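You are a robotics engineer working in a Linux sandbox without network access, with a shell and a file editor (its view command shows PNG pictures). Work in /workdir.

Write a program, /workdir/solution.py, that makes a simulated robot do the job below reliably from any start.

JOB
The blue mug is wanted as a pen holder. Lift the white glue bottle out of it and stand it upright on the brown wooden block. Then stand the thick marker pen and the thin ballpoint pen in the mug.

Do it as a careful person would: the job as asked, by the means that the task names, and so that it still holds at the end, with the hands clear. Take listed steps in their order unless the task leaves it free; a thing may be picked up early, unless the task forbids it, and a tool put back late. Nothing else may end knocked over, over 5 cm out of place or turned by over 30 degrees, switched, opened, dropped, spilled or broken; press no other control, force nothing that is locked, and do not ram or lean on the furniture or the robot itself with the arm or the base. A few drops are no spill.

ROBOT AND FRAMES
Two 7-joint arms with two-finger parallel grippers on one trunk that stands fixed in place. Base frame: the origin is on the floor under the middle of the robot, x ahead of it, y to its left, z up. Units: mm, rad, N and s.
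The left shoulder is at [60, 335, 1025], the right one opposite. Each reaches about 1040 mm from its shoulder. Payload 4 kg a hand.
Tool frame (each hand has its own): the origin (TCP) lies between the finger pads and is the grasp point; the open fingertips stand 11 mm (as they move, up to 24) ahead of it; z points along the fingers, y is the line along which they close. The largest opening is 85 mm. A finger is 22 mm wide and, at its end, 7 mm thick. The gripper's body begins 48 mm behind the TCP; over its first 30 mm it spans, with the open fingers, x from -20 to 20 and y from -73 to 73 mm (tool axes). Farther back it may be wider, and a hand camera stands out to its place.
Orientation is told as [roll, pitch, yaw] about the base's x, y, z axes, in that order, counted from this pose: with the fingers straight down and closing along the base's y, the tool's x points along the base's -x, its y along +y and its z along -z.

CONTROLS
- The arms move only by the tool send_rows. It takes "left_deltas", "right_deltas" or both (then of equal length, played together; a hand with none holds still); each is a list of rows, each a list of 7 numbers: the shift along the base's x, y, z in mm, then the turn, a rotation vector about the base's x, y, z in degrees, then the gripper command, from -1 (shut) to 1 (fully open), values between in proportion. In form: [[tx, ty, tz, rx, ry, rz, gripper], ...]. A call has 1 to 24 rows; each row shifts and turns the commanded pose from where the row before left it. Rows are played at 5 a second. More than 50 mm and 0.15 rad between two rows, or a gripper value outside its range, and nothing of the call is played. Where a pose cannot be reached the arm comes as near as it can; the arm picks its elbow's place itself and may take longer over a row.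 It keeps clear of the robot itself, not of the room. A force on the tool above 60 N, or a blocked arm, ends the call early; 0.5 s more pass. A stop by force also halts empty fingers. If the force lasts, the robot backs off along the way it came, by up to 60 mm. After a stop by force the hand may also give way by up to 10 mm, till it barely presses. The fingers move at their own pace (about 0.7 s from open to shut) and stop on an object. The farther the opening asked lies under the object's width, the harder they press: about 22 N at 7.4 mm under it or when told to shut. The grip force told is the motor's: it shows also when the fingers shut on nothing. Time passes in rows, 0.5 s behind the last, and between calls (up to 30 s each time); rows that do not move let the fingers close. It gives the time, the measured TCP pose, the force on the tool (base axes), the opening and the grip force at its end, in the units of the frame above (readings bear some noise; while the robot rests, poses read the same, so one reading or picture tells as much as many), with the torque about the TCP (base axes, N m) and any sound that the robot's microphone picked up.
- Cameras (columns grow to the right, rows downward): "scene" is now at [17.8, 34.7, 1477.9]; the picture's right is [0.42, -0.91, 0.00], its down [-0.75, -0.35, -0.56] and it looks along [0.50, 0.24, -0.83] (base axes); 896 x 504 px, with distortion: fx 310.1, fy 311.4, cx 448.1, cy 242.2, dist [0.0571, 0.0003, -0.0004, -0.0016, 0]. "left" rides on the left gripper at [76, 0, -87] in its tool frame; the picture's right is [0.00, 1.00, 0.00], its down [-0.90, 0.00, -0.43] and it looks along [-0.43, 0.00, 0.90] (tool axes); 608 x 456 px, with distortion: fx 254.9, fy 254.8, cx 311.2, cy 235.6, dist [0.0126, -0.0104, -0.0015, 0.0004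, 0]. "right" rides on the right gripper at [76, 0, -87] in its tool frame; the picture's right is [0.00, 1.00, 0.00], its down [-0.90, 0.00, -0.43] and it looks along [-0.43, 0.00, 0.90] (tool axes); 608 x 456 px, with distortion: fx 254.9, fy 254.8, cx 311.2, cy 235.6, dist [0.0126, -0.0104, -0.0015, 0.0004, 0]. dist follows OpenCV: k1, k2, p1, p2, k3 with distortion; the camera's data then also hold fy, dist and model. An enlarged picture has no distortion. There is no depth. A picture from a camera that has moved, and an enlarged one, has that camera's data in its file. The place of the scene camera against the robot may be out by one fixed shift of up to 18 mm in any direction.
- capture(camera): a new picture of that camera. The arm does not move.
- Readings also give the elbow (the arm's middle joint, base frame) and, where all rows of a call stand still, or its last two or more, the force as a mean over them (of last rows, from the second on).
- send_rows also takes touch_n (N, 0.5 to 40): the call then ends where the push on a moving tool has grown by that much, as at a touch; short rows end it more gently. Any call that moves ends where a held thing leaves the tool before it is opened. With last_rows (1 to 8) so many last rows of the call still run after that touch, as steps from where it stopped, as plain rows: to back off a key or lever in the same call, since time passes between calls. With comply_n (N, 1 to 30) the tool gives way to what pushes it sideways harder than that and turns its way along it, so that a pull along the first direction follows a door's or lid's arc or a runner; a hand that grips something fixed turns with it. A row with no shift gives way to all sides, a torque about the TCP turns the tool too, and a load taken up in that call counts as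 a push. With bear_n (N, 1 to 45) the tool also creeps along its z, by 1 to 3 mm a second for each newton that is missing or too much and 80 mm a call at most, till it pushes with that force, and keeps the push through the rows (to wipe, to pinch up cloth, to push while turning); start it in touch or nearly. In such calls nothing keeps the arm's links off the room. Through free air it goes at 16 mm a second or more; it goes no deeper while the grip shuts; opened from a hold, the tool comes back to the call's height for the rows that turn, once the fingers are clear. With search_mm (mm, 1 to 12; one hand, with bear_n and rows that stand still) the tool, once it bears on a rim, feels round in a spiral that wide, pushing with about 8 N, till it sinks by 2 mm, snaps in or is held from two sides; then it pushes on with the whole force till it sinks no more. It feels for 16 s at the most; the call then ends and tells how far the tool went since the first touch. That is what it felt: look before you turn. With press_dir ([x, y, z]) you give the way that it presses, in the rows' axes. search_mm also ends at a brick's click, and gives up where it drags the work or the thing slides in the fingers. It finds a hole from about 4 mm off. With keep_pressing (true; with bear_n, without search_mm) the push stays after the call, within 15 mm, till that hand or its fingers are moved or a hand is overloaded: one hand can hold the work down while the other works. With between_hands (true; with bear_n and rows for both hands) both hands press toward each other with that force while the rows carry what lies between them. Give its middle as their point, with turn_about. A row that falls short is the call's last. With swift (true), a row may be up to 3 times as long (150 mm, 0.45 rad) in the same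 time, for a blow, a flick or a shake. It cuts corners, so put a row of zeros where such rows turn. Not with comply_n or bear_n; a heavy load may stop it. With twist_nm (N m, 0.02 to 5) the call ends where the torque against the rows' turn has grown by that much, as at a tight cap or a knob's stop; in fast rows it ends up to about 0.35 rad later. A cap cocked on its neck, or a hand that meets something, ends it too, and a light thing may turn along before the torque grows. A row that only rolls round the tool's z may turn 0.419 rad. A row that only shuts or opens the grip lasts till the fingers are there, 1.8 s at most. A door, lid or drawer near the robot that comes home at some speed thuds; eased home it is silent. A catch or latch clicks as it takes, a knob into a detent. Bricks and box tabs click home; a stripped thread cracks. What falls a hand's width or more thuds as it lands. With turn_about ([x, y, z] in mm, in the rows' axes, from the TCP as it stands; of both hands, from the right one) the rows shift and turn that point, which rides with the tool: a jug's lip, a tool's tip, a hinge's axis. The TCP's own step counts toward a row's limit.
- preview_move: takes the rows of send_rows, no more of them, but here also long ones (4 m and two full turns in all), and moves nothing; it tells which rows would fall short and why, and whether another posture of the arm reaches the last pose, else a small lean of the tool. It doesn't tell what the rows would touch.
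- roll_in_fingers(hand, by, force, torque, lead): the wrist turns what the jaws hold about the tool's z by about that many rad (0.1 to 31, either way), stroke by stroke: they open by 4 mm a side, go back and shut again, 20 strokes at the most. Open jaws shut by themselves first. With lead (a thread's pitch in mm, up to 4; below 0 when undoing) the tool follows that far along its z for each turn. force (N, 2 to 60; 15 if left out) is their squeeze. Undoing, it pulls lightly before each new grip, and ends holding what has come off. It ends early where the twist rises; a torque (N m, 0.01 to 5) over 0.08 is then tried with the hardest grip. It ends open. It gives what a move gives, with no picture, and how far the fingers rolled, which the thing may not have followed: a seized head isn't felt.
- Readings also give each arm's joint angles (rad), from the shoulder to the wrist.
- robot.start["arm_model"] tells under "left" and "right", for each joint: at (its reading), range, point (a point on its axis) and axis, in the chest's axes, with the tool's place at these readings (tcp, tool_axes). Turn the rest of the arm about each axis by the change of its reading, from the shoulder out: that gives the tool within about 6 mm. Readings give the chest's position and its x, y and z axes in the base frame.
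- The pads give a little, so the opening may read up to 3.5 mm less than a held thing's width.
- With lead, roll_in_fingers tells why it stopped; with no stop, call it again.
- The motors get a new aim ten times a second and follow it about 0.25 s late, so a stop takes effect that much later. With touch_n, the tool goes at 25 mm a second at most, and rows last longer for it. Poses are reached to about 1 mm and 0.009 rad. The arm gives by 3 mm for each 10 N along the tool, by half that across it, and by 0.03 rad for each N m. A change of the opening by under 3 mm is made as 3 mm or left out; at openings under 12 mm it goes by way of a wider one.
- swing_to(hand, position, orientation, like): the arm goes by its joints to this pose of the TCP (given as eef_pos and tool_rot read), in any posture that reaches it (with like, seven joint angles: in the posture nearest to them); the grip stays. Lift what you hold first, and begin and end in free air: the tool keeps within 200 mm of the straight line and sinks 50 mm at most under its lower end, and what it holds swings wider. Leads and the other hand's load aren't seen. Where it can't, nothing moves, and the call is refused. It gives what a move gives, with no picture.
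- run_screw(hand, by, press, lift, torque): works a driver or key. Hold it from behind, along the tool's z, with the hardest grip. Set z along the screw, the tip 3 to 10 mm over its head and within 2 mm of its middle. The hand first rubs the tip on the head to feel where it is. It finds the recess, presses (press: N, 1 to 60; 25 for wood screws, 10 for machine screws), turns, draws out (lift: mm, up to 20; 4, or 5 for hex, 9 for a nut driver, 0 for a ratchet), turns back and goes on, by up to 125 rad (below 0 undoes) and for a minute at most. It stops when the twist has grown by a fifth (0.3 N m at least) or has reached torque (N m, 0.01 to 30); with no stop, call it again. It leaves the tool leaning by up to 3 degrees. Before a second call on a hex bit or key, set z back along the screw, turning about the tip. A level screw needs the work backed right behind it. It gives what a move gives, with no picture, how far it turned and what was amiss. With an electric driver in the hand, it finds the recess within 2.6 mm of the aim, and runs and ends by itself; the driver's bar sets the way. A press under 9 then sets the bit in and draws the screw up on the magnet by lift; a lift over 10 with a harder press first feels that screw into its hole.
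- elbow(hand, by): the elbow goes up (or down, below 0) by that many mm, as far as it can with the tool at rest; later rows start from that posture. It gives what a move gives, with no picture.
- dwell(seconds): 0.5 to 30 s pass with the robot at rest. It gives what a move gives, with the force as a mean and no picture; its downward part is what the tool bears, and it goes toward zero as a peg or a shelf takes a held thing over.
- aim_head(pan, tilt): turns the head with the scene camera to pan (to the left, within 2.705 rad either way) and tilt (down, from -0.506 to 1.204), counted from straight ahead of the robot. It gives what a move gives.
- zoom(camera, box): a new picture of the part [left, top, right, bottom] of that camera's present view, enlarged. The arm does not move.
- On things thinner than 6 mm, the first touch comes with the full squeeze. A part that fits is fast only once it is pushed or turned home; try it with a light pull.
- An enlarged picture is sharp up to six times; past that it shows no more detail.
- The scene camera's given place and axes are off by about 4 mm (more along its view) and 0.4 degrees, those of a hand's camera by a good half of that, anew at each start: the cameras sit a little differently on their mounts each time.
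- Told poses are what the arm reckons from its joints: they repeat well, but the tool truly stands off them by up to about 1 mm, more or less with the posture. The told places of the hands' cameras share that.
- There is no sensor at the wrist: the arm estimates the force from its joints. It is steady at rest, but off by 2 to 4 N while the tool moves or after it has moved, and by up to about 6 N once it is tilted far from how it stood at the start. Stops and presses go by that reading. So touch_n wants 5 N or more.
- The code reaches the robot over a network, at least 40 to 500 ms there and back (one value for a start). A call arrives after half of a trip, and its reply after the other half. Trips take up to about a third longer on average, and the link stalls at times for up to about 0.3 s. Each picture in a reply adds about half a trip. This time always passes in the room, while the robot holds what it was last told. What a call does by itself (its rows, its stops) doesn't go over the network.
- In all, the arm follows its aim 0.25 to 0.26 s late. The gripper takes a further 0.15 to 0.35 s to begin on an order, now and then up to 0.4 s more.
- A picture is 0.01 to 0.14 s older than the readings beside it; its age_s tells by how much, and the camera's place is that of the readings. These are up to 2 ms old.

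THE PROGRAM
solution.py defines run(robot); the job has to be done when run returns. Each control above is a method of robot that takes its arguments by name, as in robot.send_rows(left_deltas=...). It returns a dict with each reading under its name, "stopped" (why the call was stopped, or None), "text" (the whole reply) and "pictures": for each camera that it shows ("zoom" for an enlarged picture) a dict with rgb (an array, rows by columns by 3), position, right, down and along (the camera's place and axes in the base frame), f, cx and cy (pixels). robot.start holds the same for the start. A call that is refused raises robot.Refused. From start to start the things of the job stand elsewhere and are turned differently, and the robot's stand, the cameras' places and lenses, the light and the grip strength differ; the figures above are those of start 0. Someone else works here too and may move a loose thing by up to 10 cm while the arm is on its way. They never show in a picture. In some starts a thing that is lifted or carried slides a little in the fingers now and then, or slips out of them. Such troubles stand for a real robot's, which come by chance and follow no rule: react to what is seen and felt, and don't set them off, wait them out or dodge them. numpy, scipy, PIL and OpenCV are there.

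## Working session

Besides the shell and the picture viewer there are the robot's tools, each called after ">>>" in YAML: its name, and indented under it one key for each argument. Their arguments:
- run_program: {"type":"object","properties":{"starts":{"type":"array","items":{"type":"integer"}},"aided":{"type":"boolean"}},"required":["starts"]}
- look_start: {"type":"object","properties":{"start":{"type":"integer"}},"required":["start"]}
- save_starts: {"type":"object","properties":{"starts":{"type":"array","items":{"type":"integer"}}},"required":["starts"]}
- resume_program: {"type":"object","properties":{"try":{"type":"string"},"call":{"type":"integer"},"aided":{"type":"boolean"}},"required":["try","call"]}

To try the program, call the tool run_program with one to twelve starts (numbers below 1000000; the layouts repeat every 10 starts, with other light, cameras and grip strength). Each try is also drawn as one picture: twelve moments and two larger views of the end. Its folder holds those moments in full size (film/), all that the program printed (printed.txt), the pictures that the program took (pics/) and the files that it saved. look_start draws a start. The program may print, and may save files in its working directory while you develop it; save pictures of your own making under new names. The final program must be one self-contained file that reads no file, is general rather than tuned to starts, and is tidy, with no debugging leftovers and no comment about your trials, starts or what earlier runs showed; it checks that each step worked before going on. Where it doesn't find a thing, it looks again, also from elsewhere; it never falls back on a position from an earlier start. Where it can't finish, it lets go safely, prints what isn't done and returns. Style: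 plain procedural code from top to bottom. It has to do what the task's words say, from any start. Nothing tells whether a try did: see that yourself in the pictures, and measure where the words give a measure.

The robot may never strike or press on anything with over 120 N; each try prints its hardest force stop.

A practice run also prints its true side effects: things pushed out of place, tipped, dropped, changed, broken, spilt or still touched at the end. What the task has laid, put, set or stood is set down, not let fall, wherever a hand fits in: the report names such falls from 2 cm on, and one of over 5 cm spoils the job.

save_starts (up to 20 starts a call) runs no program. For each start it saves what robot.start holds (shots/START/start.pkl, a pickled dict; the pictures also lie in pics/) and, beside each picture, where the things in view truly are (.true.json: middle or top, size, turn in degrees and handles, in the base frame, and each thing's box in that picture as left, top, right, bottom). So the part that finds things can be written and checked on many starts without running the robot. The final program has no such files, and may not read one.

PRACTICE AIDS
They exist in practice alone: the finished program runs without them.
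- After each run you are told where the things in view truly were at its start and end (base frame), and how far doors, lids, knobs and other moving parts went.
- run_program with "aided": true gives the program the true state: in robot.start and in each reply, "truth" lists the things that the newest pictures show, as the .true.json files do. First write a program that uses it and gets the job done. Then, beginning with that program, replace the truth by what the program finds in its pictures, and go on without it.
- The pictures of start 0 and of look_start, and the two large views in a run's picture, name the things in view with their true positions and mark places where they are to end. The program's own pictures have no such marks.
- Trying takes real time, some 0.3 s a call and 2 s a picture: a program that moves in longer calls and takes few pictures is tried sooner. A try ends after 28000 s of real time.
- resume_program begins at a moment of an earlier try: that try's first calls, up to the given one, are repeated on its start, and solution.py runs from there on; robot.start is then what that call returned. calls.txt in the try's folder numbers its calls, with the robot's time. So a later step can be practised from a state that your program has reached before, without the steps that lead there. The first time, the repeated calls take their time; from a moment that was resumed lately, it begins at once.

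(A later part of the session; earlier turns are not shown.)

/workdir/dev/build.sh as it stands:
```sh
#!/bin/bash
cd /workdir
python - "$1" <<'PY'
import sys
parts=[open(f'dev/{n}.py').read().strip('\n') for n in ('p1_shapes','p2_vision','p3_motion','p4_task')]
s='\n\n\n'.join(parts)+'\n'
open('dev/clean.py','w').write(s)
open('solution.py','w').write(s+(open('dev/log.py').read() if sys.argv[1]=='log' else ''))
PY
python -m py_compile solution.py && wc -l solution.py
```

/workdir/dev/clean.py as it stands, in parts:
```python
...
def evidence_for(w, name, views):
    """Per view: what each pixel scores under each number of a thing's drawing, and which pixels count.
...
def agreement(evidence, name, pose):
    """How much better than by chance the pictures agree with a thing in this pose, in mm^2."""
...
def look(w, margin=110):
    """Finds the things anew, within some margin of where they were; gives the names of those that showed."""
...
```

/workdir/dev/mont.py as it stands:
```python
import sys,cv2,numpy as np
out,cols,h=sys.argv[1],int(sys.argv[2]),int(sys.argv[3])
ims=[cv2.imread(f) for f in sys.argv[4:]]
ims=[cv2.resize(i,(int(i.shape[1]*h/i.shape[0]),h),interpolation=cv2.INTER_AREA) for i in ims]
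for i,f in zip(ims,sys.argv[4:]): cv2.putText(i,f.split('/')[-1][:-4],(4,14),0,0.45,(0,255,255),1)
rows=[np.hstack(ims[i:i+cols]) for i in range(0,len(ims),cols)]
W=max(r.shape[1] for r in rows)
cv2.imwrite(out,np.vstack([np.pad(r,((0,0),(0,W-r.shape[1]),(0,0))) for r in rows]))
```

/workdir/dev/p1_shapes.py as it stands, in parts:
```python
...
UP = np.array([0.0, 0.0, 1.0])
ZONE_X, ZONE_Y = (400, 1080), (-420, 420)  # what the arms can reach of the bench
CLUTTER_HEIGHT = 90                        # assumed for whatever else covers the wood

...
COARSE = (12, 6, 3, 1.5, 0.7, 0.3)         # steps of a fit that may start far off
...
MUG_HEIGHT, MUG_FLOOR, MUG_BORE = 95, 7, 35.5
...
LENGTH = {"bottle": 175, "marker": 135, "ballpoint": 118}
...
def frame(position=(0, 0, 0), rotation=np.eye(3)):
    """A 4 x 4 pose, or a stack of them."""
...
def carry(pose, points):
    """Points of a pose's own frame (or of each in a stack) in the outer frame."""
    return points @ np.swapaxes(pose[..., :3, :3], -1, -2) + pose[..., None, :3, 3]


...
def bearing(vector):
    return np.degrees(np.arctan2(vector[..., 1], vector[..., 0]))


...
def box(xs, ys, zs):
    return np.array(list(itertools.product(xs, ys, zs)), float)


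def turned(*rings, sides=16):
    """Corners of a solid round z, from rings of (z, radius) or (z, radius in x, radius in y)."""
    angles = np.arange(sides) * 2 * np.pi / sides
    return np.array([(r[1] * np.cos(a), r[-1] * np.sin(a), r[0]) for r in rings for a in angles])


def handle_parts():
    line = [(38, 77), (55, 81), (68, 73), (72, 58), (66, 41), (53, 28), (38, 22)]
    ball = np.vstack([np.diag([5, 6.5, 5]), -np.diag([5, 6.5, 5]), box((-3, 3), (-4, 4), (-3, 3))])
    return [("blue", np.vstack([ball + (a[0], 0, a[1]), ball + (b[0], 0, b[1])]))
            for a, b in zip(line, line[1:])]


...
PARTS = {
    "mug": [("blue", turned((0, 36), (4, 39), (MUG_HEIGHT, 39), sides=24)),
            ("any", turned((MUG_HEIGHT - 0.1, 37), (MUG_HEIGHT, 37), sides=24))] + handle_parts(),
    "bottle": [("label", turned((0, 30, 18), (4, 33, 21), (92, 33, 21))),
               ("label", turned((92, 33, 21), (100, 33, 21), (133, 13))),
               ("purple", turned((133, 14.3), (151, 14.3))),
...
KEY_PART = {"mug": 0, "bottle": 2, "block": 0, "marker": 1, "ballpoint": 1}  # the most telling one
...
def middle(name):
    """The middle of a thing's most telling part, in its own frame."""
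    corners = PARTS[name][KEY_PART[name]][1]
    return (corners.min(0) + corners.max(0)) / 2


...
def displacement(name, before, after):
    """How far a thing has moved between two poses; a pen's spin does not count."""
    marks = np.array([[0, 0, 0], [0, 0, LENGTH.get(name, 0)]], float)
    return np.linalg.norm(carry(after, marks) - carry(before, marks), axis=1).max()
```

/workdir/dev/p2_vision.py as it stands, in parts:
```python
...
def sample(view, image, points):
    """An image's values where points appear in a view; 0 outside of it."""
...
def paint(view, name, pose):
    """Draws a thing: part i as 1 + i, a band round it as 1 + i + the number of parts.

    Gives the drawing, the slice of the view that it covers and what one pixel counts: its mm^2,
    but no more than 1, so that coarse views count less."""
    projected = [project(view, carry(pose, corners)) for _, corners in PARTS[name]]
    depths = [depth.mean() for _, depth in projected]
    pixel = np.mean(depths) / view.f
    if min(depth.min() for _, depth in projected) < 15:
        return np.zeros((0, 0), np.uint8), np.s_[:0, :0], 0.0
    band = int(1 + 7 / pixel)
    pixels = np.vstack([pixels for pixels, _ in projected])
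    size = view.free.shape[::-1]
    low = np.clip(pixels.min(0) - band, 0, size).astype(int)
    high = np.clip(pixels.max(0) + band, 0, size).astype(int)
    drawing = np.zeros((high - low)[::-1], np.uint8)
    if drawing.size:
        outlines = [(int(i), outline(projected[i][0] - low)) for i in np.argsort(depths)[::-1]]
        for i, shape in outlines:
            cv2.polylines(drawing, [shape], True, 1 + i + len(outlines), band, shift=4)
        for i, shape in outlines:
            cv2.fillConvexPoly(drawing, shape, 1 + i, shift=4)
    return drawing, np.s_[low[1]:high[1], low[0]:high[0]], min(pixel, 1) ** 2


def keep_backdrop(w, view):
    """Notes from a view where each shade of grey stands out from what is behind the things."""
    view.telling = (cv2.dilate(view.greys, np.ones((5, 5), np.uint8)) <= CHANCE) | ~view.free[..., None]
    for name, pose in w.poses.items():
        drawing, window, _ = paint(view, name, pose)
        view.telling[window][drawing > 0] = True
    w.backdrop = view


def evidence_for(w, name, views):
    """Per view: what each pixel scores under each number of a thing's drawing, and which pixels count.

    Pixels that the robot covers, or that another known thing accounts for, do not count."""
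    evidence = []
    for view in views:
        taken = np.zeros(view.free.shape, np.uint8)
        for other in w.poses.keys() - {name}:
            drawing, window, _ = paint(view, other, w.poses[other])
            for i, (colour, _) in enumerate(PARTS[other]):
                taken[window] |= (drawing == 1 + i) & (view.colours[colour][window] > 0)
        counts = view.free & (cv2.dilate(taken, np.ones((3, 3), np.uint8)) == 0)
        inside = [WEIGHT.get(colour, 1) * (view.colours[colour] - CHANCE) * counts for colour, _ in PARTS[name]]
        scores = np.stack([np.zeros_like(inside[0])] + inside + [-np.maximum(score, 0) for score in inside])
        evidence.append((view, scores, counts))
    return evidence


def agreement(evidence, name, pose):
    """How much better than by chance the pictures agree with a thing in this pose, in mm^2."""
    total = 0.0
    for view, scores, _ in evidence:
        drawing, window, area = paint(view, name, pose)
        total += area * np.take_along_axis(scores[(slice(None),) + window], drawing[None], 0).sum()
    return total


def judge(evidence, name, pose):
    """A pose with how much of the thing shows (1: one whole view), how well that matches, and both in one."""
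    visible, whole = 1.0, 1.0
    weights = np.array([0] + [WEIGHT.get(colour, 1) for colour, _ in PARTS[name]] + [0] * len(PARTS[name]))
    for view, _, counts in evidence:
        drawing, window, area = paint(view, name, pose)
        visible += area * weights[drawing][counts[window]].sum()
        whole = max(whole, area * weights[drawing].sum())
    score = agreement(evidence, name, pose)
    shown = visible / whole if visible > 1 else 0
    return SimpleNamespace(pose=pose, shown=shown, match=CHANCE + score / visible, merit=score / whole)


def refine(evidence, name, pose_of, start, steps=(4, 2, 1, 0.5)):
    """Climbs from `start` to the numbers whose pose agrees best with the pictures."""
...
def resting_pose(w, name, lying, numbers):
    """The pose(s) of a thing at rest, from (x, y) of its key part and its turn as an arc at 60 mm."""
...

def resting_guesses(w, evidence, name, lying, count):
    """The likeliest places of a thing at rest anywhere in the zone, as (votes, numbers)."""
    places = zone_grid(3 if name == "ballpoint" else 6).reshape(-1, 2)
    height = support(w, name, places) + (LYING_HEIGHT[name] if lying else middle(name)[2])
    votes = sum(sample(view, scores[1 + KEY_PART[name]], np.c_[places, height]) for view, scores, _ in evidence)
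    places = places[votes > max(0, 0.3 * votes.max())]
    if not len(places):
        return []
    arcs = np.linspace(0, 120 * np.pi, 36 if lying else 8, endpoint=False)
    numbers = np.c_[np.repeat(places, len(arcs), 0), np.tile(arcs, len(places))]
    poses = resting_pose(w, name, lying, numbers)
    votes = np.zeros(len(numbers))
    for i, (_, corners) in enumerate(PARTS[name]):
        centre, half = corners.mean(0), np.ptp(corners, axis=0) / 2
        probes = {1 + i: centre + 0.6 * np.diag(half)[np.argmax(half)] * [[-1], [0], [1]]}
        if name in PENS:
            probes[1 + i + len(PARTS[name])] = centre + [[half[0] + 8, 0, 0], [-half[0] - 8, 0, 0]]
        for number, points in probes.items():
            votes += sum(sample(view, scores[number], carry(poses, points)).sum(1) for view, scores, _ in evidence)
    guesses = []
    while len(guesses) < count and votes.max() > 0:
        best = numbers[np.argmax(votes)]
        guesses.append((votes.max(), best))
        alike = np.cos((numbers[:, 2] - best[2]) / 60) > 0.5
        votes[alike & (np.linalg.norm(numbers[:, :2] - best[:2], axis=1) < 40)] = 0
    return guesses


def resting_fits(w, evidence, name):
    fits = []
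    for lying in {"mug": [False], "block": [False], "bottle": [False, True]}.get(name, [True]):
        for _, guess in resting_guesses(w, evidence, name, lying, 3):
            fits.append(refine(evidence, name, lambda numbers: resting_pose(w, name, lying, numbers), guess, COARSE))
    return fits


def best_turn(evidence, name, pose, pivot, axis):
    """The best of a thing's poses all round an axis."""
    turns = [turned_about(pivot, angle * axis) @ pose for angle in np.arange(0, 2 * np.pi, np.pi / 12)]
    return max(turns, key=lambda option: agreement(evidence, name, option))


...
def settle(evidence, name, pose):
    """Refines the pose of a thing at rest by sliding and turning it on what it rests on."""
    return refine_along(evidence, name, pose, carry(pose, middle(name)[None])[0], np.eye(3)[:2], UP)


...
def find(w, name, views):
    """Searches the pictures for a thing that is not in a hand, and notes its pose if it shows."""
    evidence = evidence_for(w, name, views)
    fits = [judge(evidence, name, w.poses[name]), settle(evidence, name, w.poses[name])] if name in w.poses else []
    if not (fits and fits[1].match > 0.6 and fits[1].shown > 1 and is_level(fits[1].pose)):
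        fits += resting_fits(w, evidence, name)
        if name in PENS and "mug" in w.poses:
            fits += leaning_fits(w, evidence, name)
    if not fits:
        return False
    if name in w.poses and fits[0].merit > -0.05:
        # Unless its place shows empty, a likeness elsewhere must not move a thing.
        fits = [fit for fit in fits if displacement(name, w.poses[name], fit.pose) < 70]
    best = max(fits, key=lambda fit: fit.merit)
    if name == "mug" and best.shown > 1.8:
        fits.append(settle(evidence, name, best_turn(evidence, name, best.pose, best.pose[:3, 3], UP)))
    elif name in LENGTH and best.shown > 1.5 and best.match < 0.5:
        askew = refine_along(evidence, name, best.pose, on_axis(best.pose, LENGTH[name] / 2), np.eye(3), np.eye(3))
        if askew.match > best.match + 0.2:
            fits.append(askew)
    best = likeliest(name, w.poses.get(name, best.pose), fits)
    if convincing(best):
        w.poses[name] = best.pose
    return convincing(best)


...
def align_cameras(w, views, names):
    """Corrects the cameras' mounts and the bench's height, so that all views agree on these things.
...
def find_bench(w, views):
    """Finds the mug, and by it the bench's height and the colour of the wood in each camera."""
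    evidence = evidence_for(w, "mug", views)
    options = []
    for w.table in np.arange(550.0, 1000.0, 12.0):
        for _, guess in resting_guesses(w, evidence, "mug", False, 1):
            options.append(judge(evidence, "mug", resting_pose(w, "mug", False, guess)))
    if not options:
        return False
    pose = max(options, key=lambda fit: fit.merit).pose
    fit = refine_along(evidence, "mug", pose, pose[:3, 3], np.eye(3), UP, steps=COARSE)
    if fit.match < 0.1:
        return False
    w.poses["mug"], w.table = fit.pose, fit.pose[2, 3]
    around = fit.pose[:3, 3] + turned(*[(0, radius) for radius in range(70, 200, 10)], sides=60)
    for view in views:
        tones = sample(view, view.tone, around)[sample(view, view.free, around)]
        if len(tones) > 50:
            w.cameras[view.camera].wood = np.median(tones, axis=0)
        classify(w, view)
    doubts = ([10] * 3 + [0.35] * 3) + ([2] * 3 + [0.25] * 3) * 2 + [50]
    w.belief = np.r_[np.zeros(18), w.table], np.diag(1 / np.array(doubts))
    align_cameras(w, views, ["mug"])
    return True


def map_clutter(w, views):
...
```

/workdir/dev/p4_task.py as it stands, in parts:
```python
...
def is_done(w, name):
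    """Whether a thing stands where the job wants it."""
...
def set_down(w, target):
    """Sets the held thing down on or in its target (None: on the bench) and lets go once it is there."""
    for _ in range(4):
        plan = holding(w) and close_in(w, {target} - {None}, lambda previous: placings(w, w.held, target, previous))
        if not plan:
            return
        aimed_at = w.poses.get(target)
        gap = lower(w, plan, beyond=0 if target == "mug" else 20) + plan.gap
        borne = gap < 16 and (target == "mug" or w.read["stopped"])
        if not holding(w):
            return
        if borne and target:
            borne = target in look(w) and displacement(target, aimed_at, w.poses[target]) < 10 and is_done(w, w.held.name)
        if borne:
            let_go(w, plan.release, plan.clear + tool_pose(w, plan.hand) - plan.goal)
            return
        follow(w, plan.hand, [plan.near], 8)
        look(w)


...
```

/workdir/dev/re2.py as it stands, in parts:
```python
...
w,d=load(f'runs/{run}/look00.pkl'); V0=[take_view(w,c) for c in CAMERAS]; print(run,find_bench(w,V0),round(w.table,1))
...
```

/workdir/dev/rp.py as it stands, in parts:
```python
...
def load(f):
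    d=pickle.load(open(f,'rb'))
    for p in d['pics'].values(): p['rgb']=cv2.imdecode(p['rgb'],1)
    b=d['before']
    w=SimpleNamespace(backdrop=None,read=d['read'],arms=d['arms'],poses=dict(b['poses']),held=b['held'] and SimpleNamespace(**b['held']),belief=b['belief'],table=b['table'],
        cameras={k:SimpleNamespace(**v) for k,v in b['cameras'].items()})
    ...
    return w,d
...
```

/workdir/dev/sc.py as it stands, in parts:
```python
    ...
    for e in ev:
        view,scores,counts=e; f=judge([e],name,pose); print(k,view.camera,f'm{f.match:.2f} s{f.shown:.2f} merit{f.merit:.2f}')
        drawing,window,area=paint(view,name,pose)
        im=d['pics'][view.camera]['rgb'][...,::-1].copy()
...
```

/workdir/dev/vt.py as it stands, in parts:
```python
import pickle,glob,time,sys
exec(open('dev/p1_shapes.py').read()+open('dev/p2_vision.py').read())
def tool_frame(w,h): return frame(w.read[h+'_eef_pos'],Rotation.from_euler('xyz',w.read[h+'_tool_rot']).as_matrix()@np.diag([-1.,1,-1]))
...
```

```bash
cd /workdir; python - <<'E'
p='dev/p2_vision.py'; s=open(p).read()
s=s.replace('''    """Draws a thing: part i as 1 + i, a band round it as 1 + i + the number of parts.

    Gives the drawing, the slice of the view that it covers and what one pixel counts: its mm^2,
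    but no more than 1, so that coarse views count less."""''','''    """Draws a thing: part i as 1 + i, a band round it as 1 + i + the number of parts.

    Gives the drawing and the slice of the view that it covers."""''')
s=s.replace('''    pixel = np.mean(depths) / view.f
''','').replace("np.s_[:0, :0], 0.0","np.s_[:0, :0]").replace("band = int(1 + 7 / pixel)","band = int(1 + 7 * view.f / np.mean(depths))")
s=s.replace(", min(pixel, 1) ** 2\n","\n")
s=s.replace("drawing, window, _ = paint","drawing, window = paint")
s=s.replace('''    """Per view: what each pixel scores under each number of a thing's drawing, and which pixels count.

    Pixels that the robot covers, or that another known thing accounts for, do not count."""
    evidence = []
''','''    """Per view: what each pixel scores under each number of a thing's drawing, and how much it counts.

    A pixel counts by its mm^2 but at most 1, so that coarse views count less. It does not count
    where the robot covers it or another known thing accounts for it."""
    spot = carry(w.poses[name], middle(name)[None])[0] if name in w.poses else ZONE_MIDDLE
    evidence = []
''')
s=s.replace('''        counts = view.free & (cv2.dilate(taken, np.ones((3, 3), np.uint8)) == 0)
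''','''        area = np.float32(min(np.linalg.norm(spot - view.eye[:3, 3]) / view.f, 1) ** 2)
        counts = area * (view.free & (cv2.dilate(taken, np.ones((3, 3), np.uint8)) == 0))
''')
s=s.replace("evidence.append((view, scores, counts))","evidence.append((view, scores, counts, area))")
s=s.replace('''    for view, scores, _ in evidence:
        drawing, window, area = paint(view, name, pose)
        total += area * np.take''','''    for view, scores, _, _ in evidence:
        drawing, window = paint(view, name, pose)
        total += np.take''')
s=s.replace('''    for view, _, counts in evidence:
        drawing, window, area = paint(view, name, pose)
        visible += area * weights[drawing][counts[window]].sum()
''','''    for view, _, counts, area in evidence:
        drawing, window = paint(view, name, pose)
        visible += (weights[drawing] * counts[window]).sum()
''')
s=s.replace('''votes = sum(sample(view, scores[1 + KEY_PART[name]], np.c_[places, height]) for view, scores, _ in evidence)''','''votes = votes_for(evidence, 1 + KEY_PART[name], np.c_[places, height])''')
s=s.replace('''votes += sum(sample(view, scores[number], carry(poses, points)).sum(1) for view, scores, _ in evidence)''','''votes += votes_for(evidence, number, carry(poses, points)).sum(1)''')
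s=s.replace('''def resting_guesses''','''def votes_for(evidence, number, points):
    """What points score, in all views together, under one number of a drawing."""
    return sum(sample(view, scores[number], points) / area for view, scores, _, area in evidence)


def resting_guesses''')
open(p,'w').write(s)
p='dev/p1_shapes.py'; s=open(p).read()
s=s.replace('''CLUTTER_HEIGHT = 90 ''','''ZONE_MIDDLE = np.array([740, 0, 780])
CLUTTER_HEIGHT = 90 ''')
open(p,'w').write(s)
s=open('dev/sc.py').read().replace("view,scores,counts=e","view,scores,counts,area=e; scores=scores/area").replace("drawing,window,area=paint","drawing,window=paint"); open('dev/sc.py','w').write(s)
E
bash dev/build.sh log; cat my/43.txt my/40.txt; ps aux | grep re2 | head; (python dev/re2.py 012_start40 999 q > my/40.txt 2>&1 &) ; time python dev/re2.py 012_start41 999 q
```

```text
1246 solution.py
012_start43 True 768.6
3 bot held m0.36 s1.1 d[-3,-1,1] e90
4 bot held m0.42 s1.6 d[-3,-1,1] e90
5 bot held m0.49 s1.1 d[-3,-1,0] e88
6 bot held m0.50 s1.1 d[-3,-1,1] e88
7 bot held m0.47 s1.1 d[-3,-1,0] e88
8 bot held m0.49 s1.1 d[-3,-1,-1] e87
9 bot held m0.48 s1.1 d[-3,0,0] e87
10 mug UNSEEN m0.83 s0.2 d[-3,-2,0] | bot held m0.32 s1.0 d[-4,-1,0] e88
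11 bot held m0.27 s1.0 d[-3,-1,-1] e89
14 bot held m0.29 s1.0 d[-2,-1,-2] e90
15 bot held m0.44 s1.6 d[-2,0,-1] e89
16 bot held m0.53 s1.1 d[-2,0,-2] e88
17 bot held m0.53 s1.1 d[-3,0,-1] e88
18 bot held m0.51 s1.1 d[-2,-1,-2] e88
19 bot held m0.50 s1.1 d[-3,-1,-2] e88
20 bot held m0.44 s1.1 d[-3,0,-2] | blo UNSEEN m0.19 s0.9 d[-3,-1,0] e90
21 bot held m0.47 s1.1 d[-2,0,-2] | blo UNSEEN m0.34 s1.0 d[-3,-1,0] e90
22 bot held m0.32 s1.0 d[-2,-1,-3] | blo UNSEEN m0.51 s0.2 d[-3,-1,0] e89
25 bot held m0.26 s1.0 d[-4,-2,-1] e90
26 bot held m0.39 s1.6 d[-4,-1,-1] e90
27 bot held m0.49 s1.1 d[-3,-2,-1] e87
28 bot held m0.49 s1.1 d[-4,-1,-1] | blo UNSEEN m0.34 s1.0 d[-3,-2,0] e88
29 bot held m0.45 s1.1 d[-4,-2,-1] | blo UNSEEN m0.28 s1.0 d[-3,-2,0] e88
30 bot held m0.46 s1.1 d[-4,-2,0] | blo UNSEEN m0.32 s1.0 d[-3,-2,0] e88
31 bot held m0.46 s1.1 d[-4,-1,0] e88
32 bot held m0.32 s1.0 d[-3,-3,-1] e88
33 mug UNSEEN m0.81 s0.1 d[-3,-2,0] | bot held m0.27 s1.0 d[-3,-2,-1] e88
34 mug UNSEEN m0.83 s0.1 d[-3,-2,0] | bot held m0.28 s1.0 d[-4,-2,0] e88
35 mug m0.90 s1.0 d[16,9,0] | bot held m0.31 s1.1 d[-4,-2,-1] e88
36 mug UNSEEN m-0.94 s0.0 d[16,9,0] | bot held m0.25 s1.0 d[-4,-2,-1] e89
37 mug UNSEEN m-0.95 s0.0 d[16,9,0] | bot held m0.26 s1.0 d[-4,-2,-1] e88
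38 mug m0.79 s1.4 d[12,4,-1] | bot held m0.34 s1.1 d[-4,-2,-2] e89
39 mug m0.91 s0.6 d[11,1,-1] | bot held m0.30 s1.0 d[-3,-2,0] | blo UNSEEN m0.71 s0.1 d[-2,0,-1] e89
40 mug m0.83 s0.4 d[11,1,-1] | bot held m0.40 s1.1 d[-4,-2,1] e85
41 mug m0.84 s0.5 d[11,1,-1] | bot held m0.36 s1.0 d[-4,-3,0] e87
42 mug m0.93 s0.6 d[10,1,-1] | bot held m0.31 s1.0 d[-4,-2,-1] e87
43 mug UNSEEN m0.30 s0.0 d[10,1,-1] | bot held m0.22 s1.0 d[-4,-2,-1] e88
44 mug UNSEEN m0.30 s0.0 d[10,1,-1] | bot held m0.24 s1.0 d[-3,-2,0] e88
47 bot held m0.26 s1.0 d[-4,-1,-1] e90
48 bot held m0.42 s1.5 d[-4,-1,-1] e90
49 bot held m0.50 s1.1 d[-3,-1,-1] | blo UNSEEN m0.33 s1.0 d[-3,-1,-1] e88
50 bot held m0.52 s1.1 d[-3,0,0] e88
51 bot held m0.48 s1.1 d[-3,-1,0] e88
52 bot held m0.48 s1.1 d[-3,-1,0] e88
53 bot held m0.49 s1.1 d[-3,-1,0] e88
54 mug m0.94 s0.6 d[-13,28,-1] | bot held m0.32 s1.1 d[-3,-1,-1] | blo UNSEEN m0.55 s0.3 d[-3,0,-1] e88
55 mug UNSEEN m-1.05 s0.0 d[-13,28,-1] | bot held m0.25 s1.0 d[-3,-2,-2] e89
58 bot held m0.24 s1.0 d[-4,-2,-1] e90
59 bot held m0.40 s1.6 d[-4,-1,-1] e90
60 bot held m0.51 s1.1 d[-3,-1,-1] e87
61 bot held m0.47 s1.1 d[-4,-1,-1] | blo UNSEEN m0.34 s1.0 d[-2,0,-1] e87
62 bot held m0.45 s1.1 d[-4,-2,-1] | blo UNSEEN m0.29 s1.0 d[-2,0,-1] e88
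63 bot held m0.44 s1.1 d[-3,-2,0] | blo UNSEEN m0.31 s1.0 d[-2,0,-1] e88
64 bot held m0.45 s1.1 d[-4,-1,-1] e87
65 mug m0.93 s0.6 d[-15,25,-1] | bot held m0.30 s1.0 d[-4,-2,-2] e88
66 mug UNSEEN m-0.56 s0.0 d[-15,25,-1] | bot held m0.24 s1.1 d[-4,0,-1] e89
67 mug UNSEEN m-0.88 s0.0 d[-15,25,-1] | bot held m0.24 s1.1 d[-3,-2,-1] e88
68 mug UNSEEN m0.09 s0.0 d[-15,25,-1] | bot held m0.24 s1.0 d[-3,-1,-1] e89
69 mug UNSEEN m-0.75 s0.0 d[-15,25,-1] | bot held m0.22 s1.0 d[-4,-2,-1] e89
70 mug UNSEEN m0.30 s0.0 d[-15,25,-1] | bot held m0.23 s1.0 d[-3,-2,-1] e89
73 bot held m0.24 s1.0 d[-4,-2,-1] e90
74 bot held m0.43 s1.5 d[-3,-1,-1] e90
75 bot held m0.49 s1.1 d[-4,-1,0] e87
76 bot held m0.48 s1.1 d[-4,-2,0] | blo UNSEEN m0.34 s1.0 d[-3,0,-1] e89
77 bot held m0.43 s1.1 d[-4,-1,0] | blo UNSEEN m0.17 s0.9 d[-3,0,-1] e88
78 bot held m0.48 s1.1 d[-3,-1,0] | blo UNSEEN m0.33 s1.0 d[-3,0,-1] e89
79 bot held m0.49 s1.1 d[-4,-1,0] e87
80 bot held m0.48 s1.1 d[-4,-1,0] e88
81 mug m0.94 s0.7 d[-13,28,-1] | bot held m0.30 s1.0 d[-3,-3,0] | blo UNSEEN m0.57 s0.3 d[-3,0,-1] e88
82 mug UNSEEN m-0.88 s0.0 d[-13,28,-1] | bot held m0.24 s1.1 d[-3,-2,-1] e88
83 mug UNSEEN m-0.86 s0.0 d[-13,28,-1] | bot held m0.24 s1.0 d[-3,-2,0] e88
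84 mug m0.72 s1.4 d[-19,24,-1] | bot held m0.32 s1.1 d[-4,-2,-1] e89
85 mug UNSEEN m0.53 s0.1 d[-19,24,-1] | bot held m0.26 s1.0 d[-3,-2,-1] e89
86 mug UNSEEN m0.55 s0.1 d[-19,24,-1] | bot held m0.25 s1.0 d[-4,-2,0] e90
87 mug m0.77 s1.1 d[-17,23,-1] | bot held m0.28 s1.1 d[-4,-3,0] e90
88 mug UNSEEN m0.30 s0.0 d[-17,23,-1] | bot held m0.25 s1.0 d[-4,-2,1] e89
89 mug UNSEEN m0.30 s0.0 d[-17,23,-1] | bot held m0.25 s1.0 d[-3,-2,0] e89
90 mug UNSEEN m0.30 s0.0 d[-17,23,-1] | bot held m0.25 s1.0 d[-3,-2,0] e90
agent     2800  0.0  0.0   4320  2632 ?        S    07:20   0:00 grep re2
012_start41 True 766.0
3 bot held m0.52 s1.9 d[-2,1,-4] e90
4 bot held m0.55 s0.8 d[-1,0,-3] e87
5 bot held m0.47 s1.1 d[-3,-1,-3] e82
6 mug m0.65 s0.6 d[-13,6,0] | bot held m0.67 s0.7 d[-2,-1,-2] e87
7 mug m0.76 s1.0 d[-11,5,0] | bot held m0.54 s0.8 d[-1,0,-4] e82
8 mug m0.82 s0.9 d[-15,10,0] | bot held m0.46 s1.3 d[-2,0,-4] e84
9 mug m0.61 s1.8 d[-16,10,0] | bot held m0.49 s2.0 d[-4,1,-1] e42
10 mug m0.81 s1.3 d[-15,10,-1] | bot held m0.41 s1.5 d[-1,0,-3] e87
11 mug m0.81 s1.4 d[-16,10,-1] | bot held m0.40 s1.6 d[-2,0,-3] e82
12 mug m0.82 s1.0 d[-16,11,-1] | bot held m0.41 s1.4 d[-1,-1,-4] e86
13 mug m0.74 s0.8 d[17,27,-1] | bot held m0.51 s1.6 d[-2,1,-3] e85
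14 mug m0.74 s0.8 d[17,27,-1] | bot held m0.54 s1.5 d[-1,0,-2] e85
15 mug m0.81 s0.9 d[17,27,-1] | bot held m0.55 s1.2 d[-1,0,-2] e85
16 mug m0.80 s1.0 d[16,28,-1] | bot held m0.52 s1.1 d[-1,0,1] e87
17 mug m0.81 s1.5 d[15,29,-1] | bot held m0.41 s1.4 d[0,0,1] e86
18 mug m0.77 s1.0 d[-16,11,-1] | bot held m0.52 s1.5 d[-1,0,2] e88
19 mug m0.82 s1.5 d[-15,10,-1] | bot held m0.41 s1.4 d[-1,0,2] e86
20 mug m0.77 s1.0 d[-15,11,-1] | bot held m0.52 s1.4 d[-1,0,2] e88
21 mug m0.79 s1.3 d[-15,10,-1] | bot held m0.51 s1.2 d[-1,1,2] e87
22 mug m0.78 s1.4 d[-15,10,-1] | bot held m0.50 s1.2 d[-1,0,2] e87
23 mug m0.81 s1.2 d[-15,10,-1] | bot held m0.40 s1.5 d[-1,-1,2] e88
24 mug m0.72 s0.9 d[15,30,-1] | bot held m0.53 s1.6 d[0,-1,2] e88
25 mug m0.75 s0.8 d[-16,11,-1] | bot held m0.49 s1.4 d[-1,0,1] e86
26 mug m0.73 s0.8 d[-16,11,-1] | bot held m0.50 s1.4 d[0,-1,2] e87
27 bot m0.64 s2.0 d[1,3,-7] 
29 bot held m0.52 s1.6 d[1,0,-8] e90
30 bot held m0.56 s0.7 d[2,0,-4] e88
31 bot held m0.66 s0.6 d[2,-1,-5] e89
32 bot held m0.70 s0.6 d[1,0,-6] e89
38 bal m0.77 s1.2 d[2,-7,1] 
39 mug m0.76 s0.5 d[-17,23,0] 
40 mug m0.78 s1.0 d[-16,25,0] | mar held m0.67 s1.4 d[-2,-1,-1] | bal m0.83 s1.0 d[5,-3,1] e-0
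41 mug m0.80 s1.5 d[-17,23,0] | mar held m0.52 s1.1 d[3,0,-4] e82
42 mug m0.80 s1.4 d[-16,23,0] | blo UNSEEN m0.74 s0.2 d[3,0,0] | mar held m0.57 s0.9 d[1,0,-5] e81
46 mug m0.66 s0.6 d[6,-2,0] | mar UNSEEN m0.56 s0.2 d[-2,-1,0] | bal held m0.58 s1.4 d[2,2,-1] e0
47 bal held m0.57 s1.4 d[-1,1,3] e-86
48 bal held m0.48 s0.5 d[-1,1,2] e-86
49 bal m0.60 s0.5 d[-38,-11,3] 
real	1m13.797s
user	1m8.626s
sys	0m1.528s
```

```bash
cd /workdir; pkill -f re2.py; python dev/sc.py 012_start41 mug 2 36
```

```text
2 scene m0.81 s0.97 merit0.50
2 left m0.21 s0.35 merit-0.03
2 right m0.87 s0.99 merit0.56
36 scene m0.74 s1.00 merit0.44
36 left m0.78 s1.00 merit0.48
36 right m0.85 s0.99 merit0.55
```

View /workdir/my/a.png

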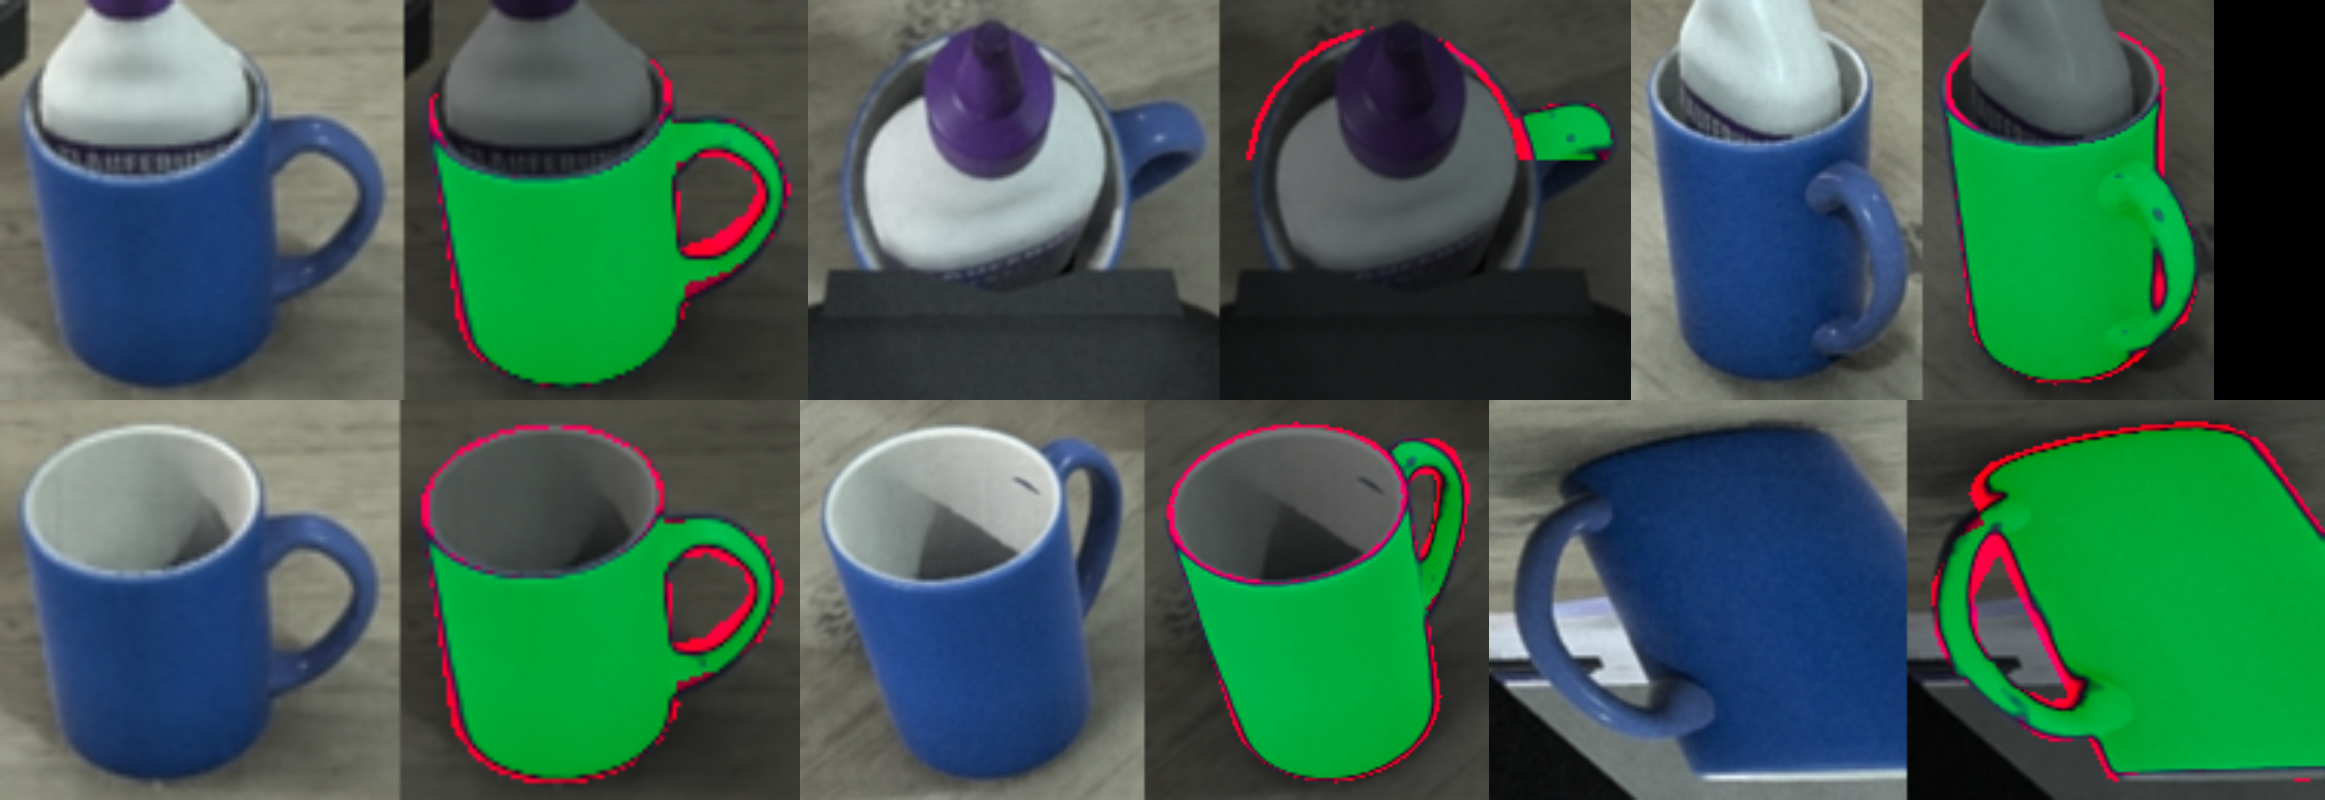

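```bash
cd /workdir; cat > dev/hf.py <<'E'
exec(open('dev/rp.py').read())
data=[]
for run,k in [('012_start41',1),('012_start41',36),('012_start43',1),('012_start40',1),('012_start41',2),('012_start43',2)]:
    w,d=load(f'runs/{run}/look{k:02d}.pkl'); look(w)
    p=w.poses['mug']; a=np.radians(d['truth']['mug']['yaw'])
    print(bearing(p[:3,0]),d['truth']['mug'])
    data.append((evidence_for(w,'mug',w.views),frame(p[:3,3],Rotation.from_rotvec(a*UP).as_matrix())))
def setp(x):
    line=x[:14].reshape(7,2); r,ry=x[14:16]
    ball=np.vstack([np.diag([r,ry,r]),-np.diag([r,ry,r]),box((-.6*r,.6*r),(-.6*ry,.6*ry),(-.6*r,.6*r))])
    PARTS['mug']=[("blue",turned((0,x[18]),(4,x[16]),(x[19],x[16]),sides=24)),("any",turned((x[19]-.1,x[17]),(x[19],x[17]),sides=24))]+[("blue", np.vstack([ball + (a[0], 0, a[1]), ball + (b[0], 0, b[1])])) for a, b in zip(line, line[1:])]
def sc(x):
    setp(x); return sum(agreement(e,'mug',p) for e,p in data)
x=np.r_[np.ravel([(38, 77), (55, 81), (68, 73), (72, 58), (66, 41), (53, 28), (38, 22)]),5,6.5,39,37,36,95].astype(float)
top=sc(x); print(top)
for st in (2,1,.5):
  for it in range(4):
    for i in range(len(x)):
        if i in (0,12,17): continue
        for s in (st,-st):
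            y=x.copy(); y[i]+=s; v=sc(y)
            if v>top: x,top=y,v; break
  print(top,x)
E
python dev/hf.py
```

```text
-91.63858914102428 {'name': 'mug', 'centre': [820.0, 102.0, 812.0], 'size': [116.0, 78.0, 95.0], 'yaw': -90.0, 'tilt': 0, 'foot_top_z': [765.0, 860.0], 'handles': [[820.0, 48.0, 820.0]]}
-91.90985931710284 {'name': 'mug', 'centre': [820.0, 102.0, 812.0], 'size': [116.0, 78.0, 95.0], 'yaw': -90.0, 'tilt': 0, 'foot_top_z': [765.0, 860.0], 'handles': [[820.0, 48.0, 820.0]]}
-91.55070053591261 {'name': 'mug', 'centre': [720.0, 52.0, 812.0], 'size': [116.0, 78.0, 95.0], 'yaw': -90.0, 'tilt': 0, 'foot_top_z': [765.0, 860.0], 'handles': [[720.0, -2.0, 820.0]]}
-91.71126902464904 {'name': 'mug', 'centre': [770.0, 102.0, 812.0], 'size': [116.0, 78.0, 95.0], 'yaw': -90.0, 'tilt': 0, 'foot_top_z': [765.0, 860.0], 'handles': [[770.0, 48.0, 820.0]]}
-91.16112431174861 {'name': 'mug', 'centre': [820.0, 102.0, 812.0], 'size': [116.0, 78.0, 95.0], 'yaw': -90.0, 'tilt': 0, 'foot_top_z': [765.0, 860.0], 'handles': [[820.0, 48.0, 820.0]]}
-91.07323570663691 {'name': 'mug', 'centre': [720.0, 52.0, 812.0], 'size': [116.0, 78.0, 95.0], 'yaw': -90.0, 'tilt': 0, 'foot_top_z': [765.0, 860.0], 'handles': [[720.0, -2.0, 820.0]]}
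51435.465
56592.85 [38.  79.  55.  81.  68.  69.  72.  56.  66.  39.  55.  24.  38.  14.   3.   6.5 37.  37.  36.  93. ]
56697.91 [38.  78.  55.  81.  68.  70.  71.  56.  66.  39.  54.  24.  38.  14.   3.   6.5 37.  37.  36.  94. ]
56800.188 [38.  78.  55.  81.  68.5 69.5 71.5 56.  66.5 40.  53.5 23.5 38.  14.   2.5  6.5 37.  37.  35.5 94. ]
```

```bash
cd /workdir; python - <<'E'
p='dev/p1_shapes.py'; s=open(p).read()
s=s.replace("line = [(38, 77), (55, 81), (68, 73), (72, 58), (66, 41), (53, 28), (38, 22)]","line = [(38, 78), (55, 81), (68, 70), (72, 56), (66, 40), (54, 25), (38, 17)]")
s=s.replace("ball = np.vstack([np.diag([5, 6.5, 5]), -np.diag([5, 6.5, 5]), box((-3, 3), (-4, 4), (-3, 3))])","ball = np.vstack([np.diag([3.5, 6.5, 3.5]), -np.diag([3.5, 6.5, 3.5]), box((-2, 2), (-4, 4), (-2, 2))])")
s=s.replace('''    "mug": [("blue", turned((0, 36), (4, 39), (MUG_HEIGHT, 39), sides=24)),
            ("any", turned((MUG_HEIGHT - 0.1, 37), (MUG_HEIGHT, 37), sides=24))] + handle_parts(),''','''    "mug": [("blue", turned((0, 36), (4, 38.5), (MUG_HEIGHT, 38.5), sides=24)),
            ("any", turned((MUG_HEIGHT - 0.1, 38.5), (MUG_HEIGHT, 38.5), sides=24))] + handle_parts(),''')
s=s.replace('''    """How far a thing has moved between two poses; a pen's spin does not count."""
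    marks = np.array([[0, 0, 0], [0, 0, LENGTH.get(name, 0)]], float)
''','''    """How far a thing has moved between two poses; a long thing's spin does not count."""
    marks = np.array([[0, 0, 0], [0, 0, LENGTH[name]] if name in LENGTH else [30, 0, 0]], float)
''')
open(p,'w').write(s)
p='dev/p4_task.py'; s=open(p).read()
s=s.replace('''        aimed_at = w.poses.get(target)
''','''        aimed_at = target and w.poses[target][:3, 3]
''').replace('''            borne = target in look(w) and displacement(target, aimed_at, w.poses[target]) < 10 and is_done(w, w.held.name)
''','''            borne = (target in look(w) and np.linalg.norm(w.poses[target][:3, 3] - aimed_at) < 10
                     and is_done(w, w.held.name))
''')
open(p,'w').write(s)
E
bash dev/build.sh log; (python dev/re2.py 012_start40 24 q > my/40.txt 2>&1 &) ; time python dev/re2.py 012_start41 999 q | grep -v '^[0-9]* bot held[^|]*$'; cat my/40.txt; cat dev/pt.py
```

```text
1247 solution.py
012_start41 True 765.0
1 mug m0.84 s2.1 d[-16,11,-1] 
2 mug m0.90 s1.5 d[-15,11,-1] 
3 mug m0.90 s1.5 d[-16,11,-1] | bot held m0.52 s1.9 d[-2,1,-4] e90
4 mug m0.85 s1.0 d[-14,11,-1] | bot held m0.56 s0.8 d[-1,0,-3] e87
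5 mug m0.90 s1.1 d[-14,11,-1] | bot held m0.47 s1.1 d[-3,-1,-3] e82
6 mug m0.81 s0.6 d[-15,12,-1] | bot held m0.70 s0.7 d[-2,-1,-2] e87
7 mug m0.84 s1.0 d[-15,10,-1] | bot held m0.54 s0.8 d[-1,0,-4] e82
8 mug m0.90 s1.1 d[-14,11,-1] | bot held m0.47 s1.4 d[-2,0,-4] e84
9 mug m0.74 s1.7 d[-15,11,-1] | bot held m0.50 s2.0 d[-4,1,-1] e42
10 mug m0.90 s1.5 d[-15,11,-1] | bot held m0.43 s1.5 d[-1,0,-3] e87
11 mug m0.90 s1.5 d[-15,11,-1] | bot held m0.40 s1.6 d[-2,0,-3] e82
12 mug m0.90 s1.2 d[-15,10,-1] | bot held m0.42 s1.4 d[-1,-1,-4] e86
13 mug m0.90 s0.8 d[-15,11,-1] | bot held m0.51 s1.6 d[-2,1,-3] e85
14 mug m0.90 s0.8 d[-15,10,-1] | bot held m0.53 s1.5 d[-1,0,-2] e85
15 mug m0.90 s1.0 d[-15,11,-1] | bot held m0.55 s1.2 d[-1,0,-2] e85
16 mug m0.90 s1.0 d[-15,10,-1] | bot held m0.53 s1.2 d[-1,0,1] e87
17 mug m0.90 s1.5 d[-15,10,-1] | bot held m0.41 s1.4 d[0,0,1] e86
18 mug m0.90 s1.1 d[-15,10,-1] | bot held m0.52 s1.5 d[-1,0,2] e88
19 mug m0.90 s1.5 d[-15,10,-1] | bot held m0.40 s1.4 d[-1,0,2] e86
20 mug m0.90 s1.1 d[-15,10,-1] | bot held m0.52 s1.4 d[-1,0,2] e88
21 mug m0.90 s1.5 d[-15,10,-1] | bot held m0.50 s1.3 d[-1,1,2] e87
22 mug m0.90 s1.5 d[-15,10,-1] | bot held m0.50 s1.2 d[-1,0,2] e87
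23 mug m0.90 s1.3 d[-15,10,-1] | bot held m0.40 s1.5 d[-1,-1,2] e88
24 mug m0.90 s0.8 d[-14,9,-1] | bot held m0.53 s1.6 d[0,-1,2] e88
25 mug m0.89 s0.8 d[-15,10,-1] | bot held m0.50 s1.4 d[-1,0,1] e86
26 mug m0.89 s0.8 d[-15,10,-1] | bot held m0.51 s1.4 d[0,-1,2] e87
27 bot m0.66 s2.0 d[1,2,-7] 
28 bot m0.65 s2.0 d[0,-1,-7] 
38 blo m0.77 s0.9 d[5,-2,0] | bal m0.76 s1.1 d[1,-6,1] 
40 mar held m0.69 s1.3 d[0,-2,-1] e0
41 mar held m0.48 s1.1 d[3,-1,-3] e82
42 blo UNSEEN m0.70 s0.2 d[2,-1,0] | mar held m0.47 s0.8 d[2,-1,-5] e81
46 mug m0.74 s0.6 d[6,-2,0] | mar UNSEEN m0.45 s0.2 d[0,-3,-1] | bal held m0.56 s1.3 d[2,-1,-1] e-1
47 bal held m0.56 s1.5 d[0,0,0] e-87
48 bal held m0.44 s0.6 d[1,0,0] e-86
012_start40 True 770.4
1 bot m0.80 s1.7 d[-6,2,5] | blo m0.87 s1.9 d[-5,2,4] | bal m0.70 s2.7 d[-5,2,5] 
3 bot held m0.58 s0.8 d[-1,1,0] e90
4 bot held m0.40 s2.0 d[-1,0,1] e90
5 bot held m0.47 s1.0 d[-1,0,0] e88
6 bot held m0.47 s1.9 d[-1,0,0] e84
7 bot held m0.54 s0.9 d[0,1,0] e88
8 bot held m0.57 s0.9 d[0,0,0] e84
9 bot held m0.56 s0.9 d[0,0,0] e85
10 bot held m0.56 s0.9 d[-1,0,0] e85
11 bot held m0.57 s0.9 d[-1,0,0] e84
12 bot held m0.63 s0.8 d[0,0,0] e85
13 bot held m0.59 s0.9 d[-1,1,1] e85
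14 bot held m0.47 s0.9 d[0,0,0] e87
16 mug UNSEEN m0.93 s0.1 d[-3,0,3] 
18 mug UNSEEN m0.93 s0.1 d[-3,-1,3] 
19 bot held m0.47 s0.9 d[-1,0,0] e90
20 bot held m0.47 s1.9 d[-1,1,-2] e87
21 bot held m0.59 s0.9 d[0,1,-1] e87
22 bot held m0.64 s0.9 d[-1,1,-1] e89
24 bal m0.67 s0.4 d[84,163,56] 
import pickle,glob,time,sys,json
exec(open('dev/clean.py').read())
np.set_printoptions(precision=0,suppress=True,linewidth=200)
NM={'mug':'mug','bottle':'glue bottle','block':'burnishing block','marker':'marker pen','ballpoint':'ballpoint pen'}
def world(s):
    T={}
    for f in glob.glob(f'shots/{s}/pics/*.true.json')+glob.glob(f'shots/1{s}/pics/*.true.json'):
        T.update({t['name']:t for t in json.load(open(f))['things']})
    w=set_up(SimpleNamespace(start=pickle.load(open(f'shots/{s}/start.pkl','rb'))))
    w.table=765.; w.front=T['mug']['centre'][0]-230; w.clutter=np.full(zone_grid(5).shape[:2],200.)
    for h in HANDS: put(w,h,mirrored(h,POST))
    for n in PARTS:
        t=T[NM[n]]; c=np.array(t['centre'][:2])+([0,18] if n=='mug' else 0)
        w.poses[n]=resting_pose(w,n,n in PENS,[*c,np.radians(t['yaw'])*60])
        if n in PENS: w.poses[n][:2,3]+=c-on_axis(w.poses[n],LENGTH[n]/2)[:2]
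    return w
def put(w,h,p):
    T=tool_frames(p); w.read[h+'_eef_pos']=T[:3,3]; w.read[h+'_tool_rot']=Rotation.from_matrix(T[:3,:3]*[-1,1,-1]).as_euler('xyz'); w.arms[h].heading=p[3]
def rooms(w,h,pose,op,ign):
    p,r,_=hand_skin(op); p=carry(tool_frames(pose),p)
    return {n[:3]:round(float((gap_to(n,w.poses[n],p)-r).min())) for n in w.poses if n!=ign and (gap_to(n,w.poses[n],p)-r).min()<20}
if __name__=='__main__':
  for s in range(10):
    w=world(s); print('layout',s)
    for n in TARGET:
        t0=time.time(); g=next(grips(w,n,None),None); t1=time.time()
        if g is None: print('  NO GRIP',n); continue
        h=g.hand; w.arms[h].opening=g.opening; r1=route(w,h,g.near); t2=time.time()
        a=f'  {n[:4]} {g.key} c{g.cost:.1f} {g.goal} {rooms(w,h,g.goal,g.opening,None)} far{r1[-1][:3]}'
        put(w,h,g.goal); w.held=as_held(w,n,g,tool_frames(g.goal)); w.arms[h].opening=0
        p=placings(w,w.held,TARGET[n],None)[0]; t3=time.time(); r2=route(w,h,p.near)
        P=tool_frames(p.goal)@w.held.grip
        print(a,f'\n       -> c{p.cost:.1f} {p.numbers} {rooms(w,h,p.goal,p.release,n)} own',{k[:3]:round(float(gap_to(k,w.poses[k],carry(P,thing_skin(n))).min())) for k in ('mug','marker') if k!=n},f'over{r2[-1][2]-p.near[2]:.0f} t{t1-t0:.1f} {t2-t1:.1f} {t3-t2:.1f}')
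        if n=='bottle': w.poses[n]=frame(8*UP)@P
        else:
            d=unit((on_axis(P,LENGTH[n]-w.held.foot)-on_axis(P,w.held.foot))[:2]); w.poses[n]=leaning_pose(w,n,w.held.foot>0,np.r_[-20*d,30*d])
        w.held=None; put(w,h,mirrored(h,POST))
real	1m8.966s
user	1m6.802s
sys	0m1.665s
```

```bash
cd /workdir; python - <<'E'
p='dev/p2_vision.py'; s=open(p).read()
s=s.replace('''            fits.append(refine(evidence, name, lambda numbers: resting_pose(w, name, lying, numbers), guess, COARSE))
    return fits
''','''            fits.append(refine(evidence, name, lambda numbers: resting_pose(w, name, lying, numbers), guess, COARSE))
    if name == "mug":
        fits = [settle(evidence, name, best_turn(evidence, name, fit.pose, fit.pose[:3, 3], UP)) for fit in fits]
    return fits
''')
s=s.replace('''    if name == "mug" and best.shown > 1.8:
        fits.append(settle(evidence, name, best_turn(evidence, name, best.pose, best.pose[:3, 3], UP)))
    elif name in LENGTH''','''    if name in LENGTH''')
s=s.replace('''    align_cameras(w, views, ["mug"])
    return True
''','''    align_cameras(w, views, ["mug"])
    del w.poses["mug"]
    return find(w, "mug", views)
''')
open(p,'w').write(s)
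E
bash dev/build.sh log; python dev/re2.py 012_start40 28 | tail -7; python dev/mont.py my/a.png 1 380 my/re23.jpg my/re24.jpg my/re25.jpg
```

```text
1248 solution.py
22 tb768.4 | mug m0.87 s1.4 d[-2,-1,3] | bot held m0.64 s0.9 d[-1,1,-1] | blo m0.56 s0.4 d[-3,1,3] | mar m0.67 s1.7 d[-1,-1,3] | bal m0.68 s1.9 d[-3,-1,4]
23 tb768.2 | mug m0.88 s2.4 d[-3,-1,3] | bot m0.75 s2.2 d[-1,2,0] | blo m0.71 s1.6 d[-3,1,3] | mar m0.68 s2.7 d[-1,-2,3] | bal m0.62 s2.6 d[-3,0,4]
24 tb765.8 | mug m0.90 s1.3 d[0,1,1] | bot m0.73 s1.5 d[-1,2,-2] | blo m0.76 s1.5 d[1,3,1] | mar m0.71 s2.6 d[1,0,1] | bal m0.46 s1.8 d[347,-184,1]
25 tb765.3 | mug m0.89 s0.7 d[-1,1,0] | bot m0.77 s1.4 d[3,4,-3] | blo m0.71 s1.0 d[1,3,0] | mar m0.73 s2.3 d[1,0,0] | bal m0.44 s1.9 d[348,-184,1]
26 tb765.3 | mug m0.93 s0.9 d[0,2,0] | bot m0.78 s1.4 d[3,4,-3] | blo m0.79 s1.3 d[2,4,0] | mar held m0.62 s1.8 d[2,1,-1] | bal m0.64 s2.1 d[0,1,1]
27 tb765.3 | mug m0.89 s1.7 d[0,1,0] | bot m0.76 s2.2 d[-1,2,1] | blo m0.68 s1.0 d[1,3,0] | mar held m0.50 s1.5 d[0,-1,2] | bal m0.62 s1.8 d[0,1,1]
28 tb765.2 | mug m0.91 s1.4 d[1,1,0] | bot m0.76 s2.2 d[-1,2,1] | blo m0.73 s1.5 d[1,1,0] | mar held m0.21 s0.7 d[0,-2,1] | bal m0.66 s1.7 d[-1,0,1]
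```

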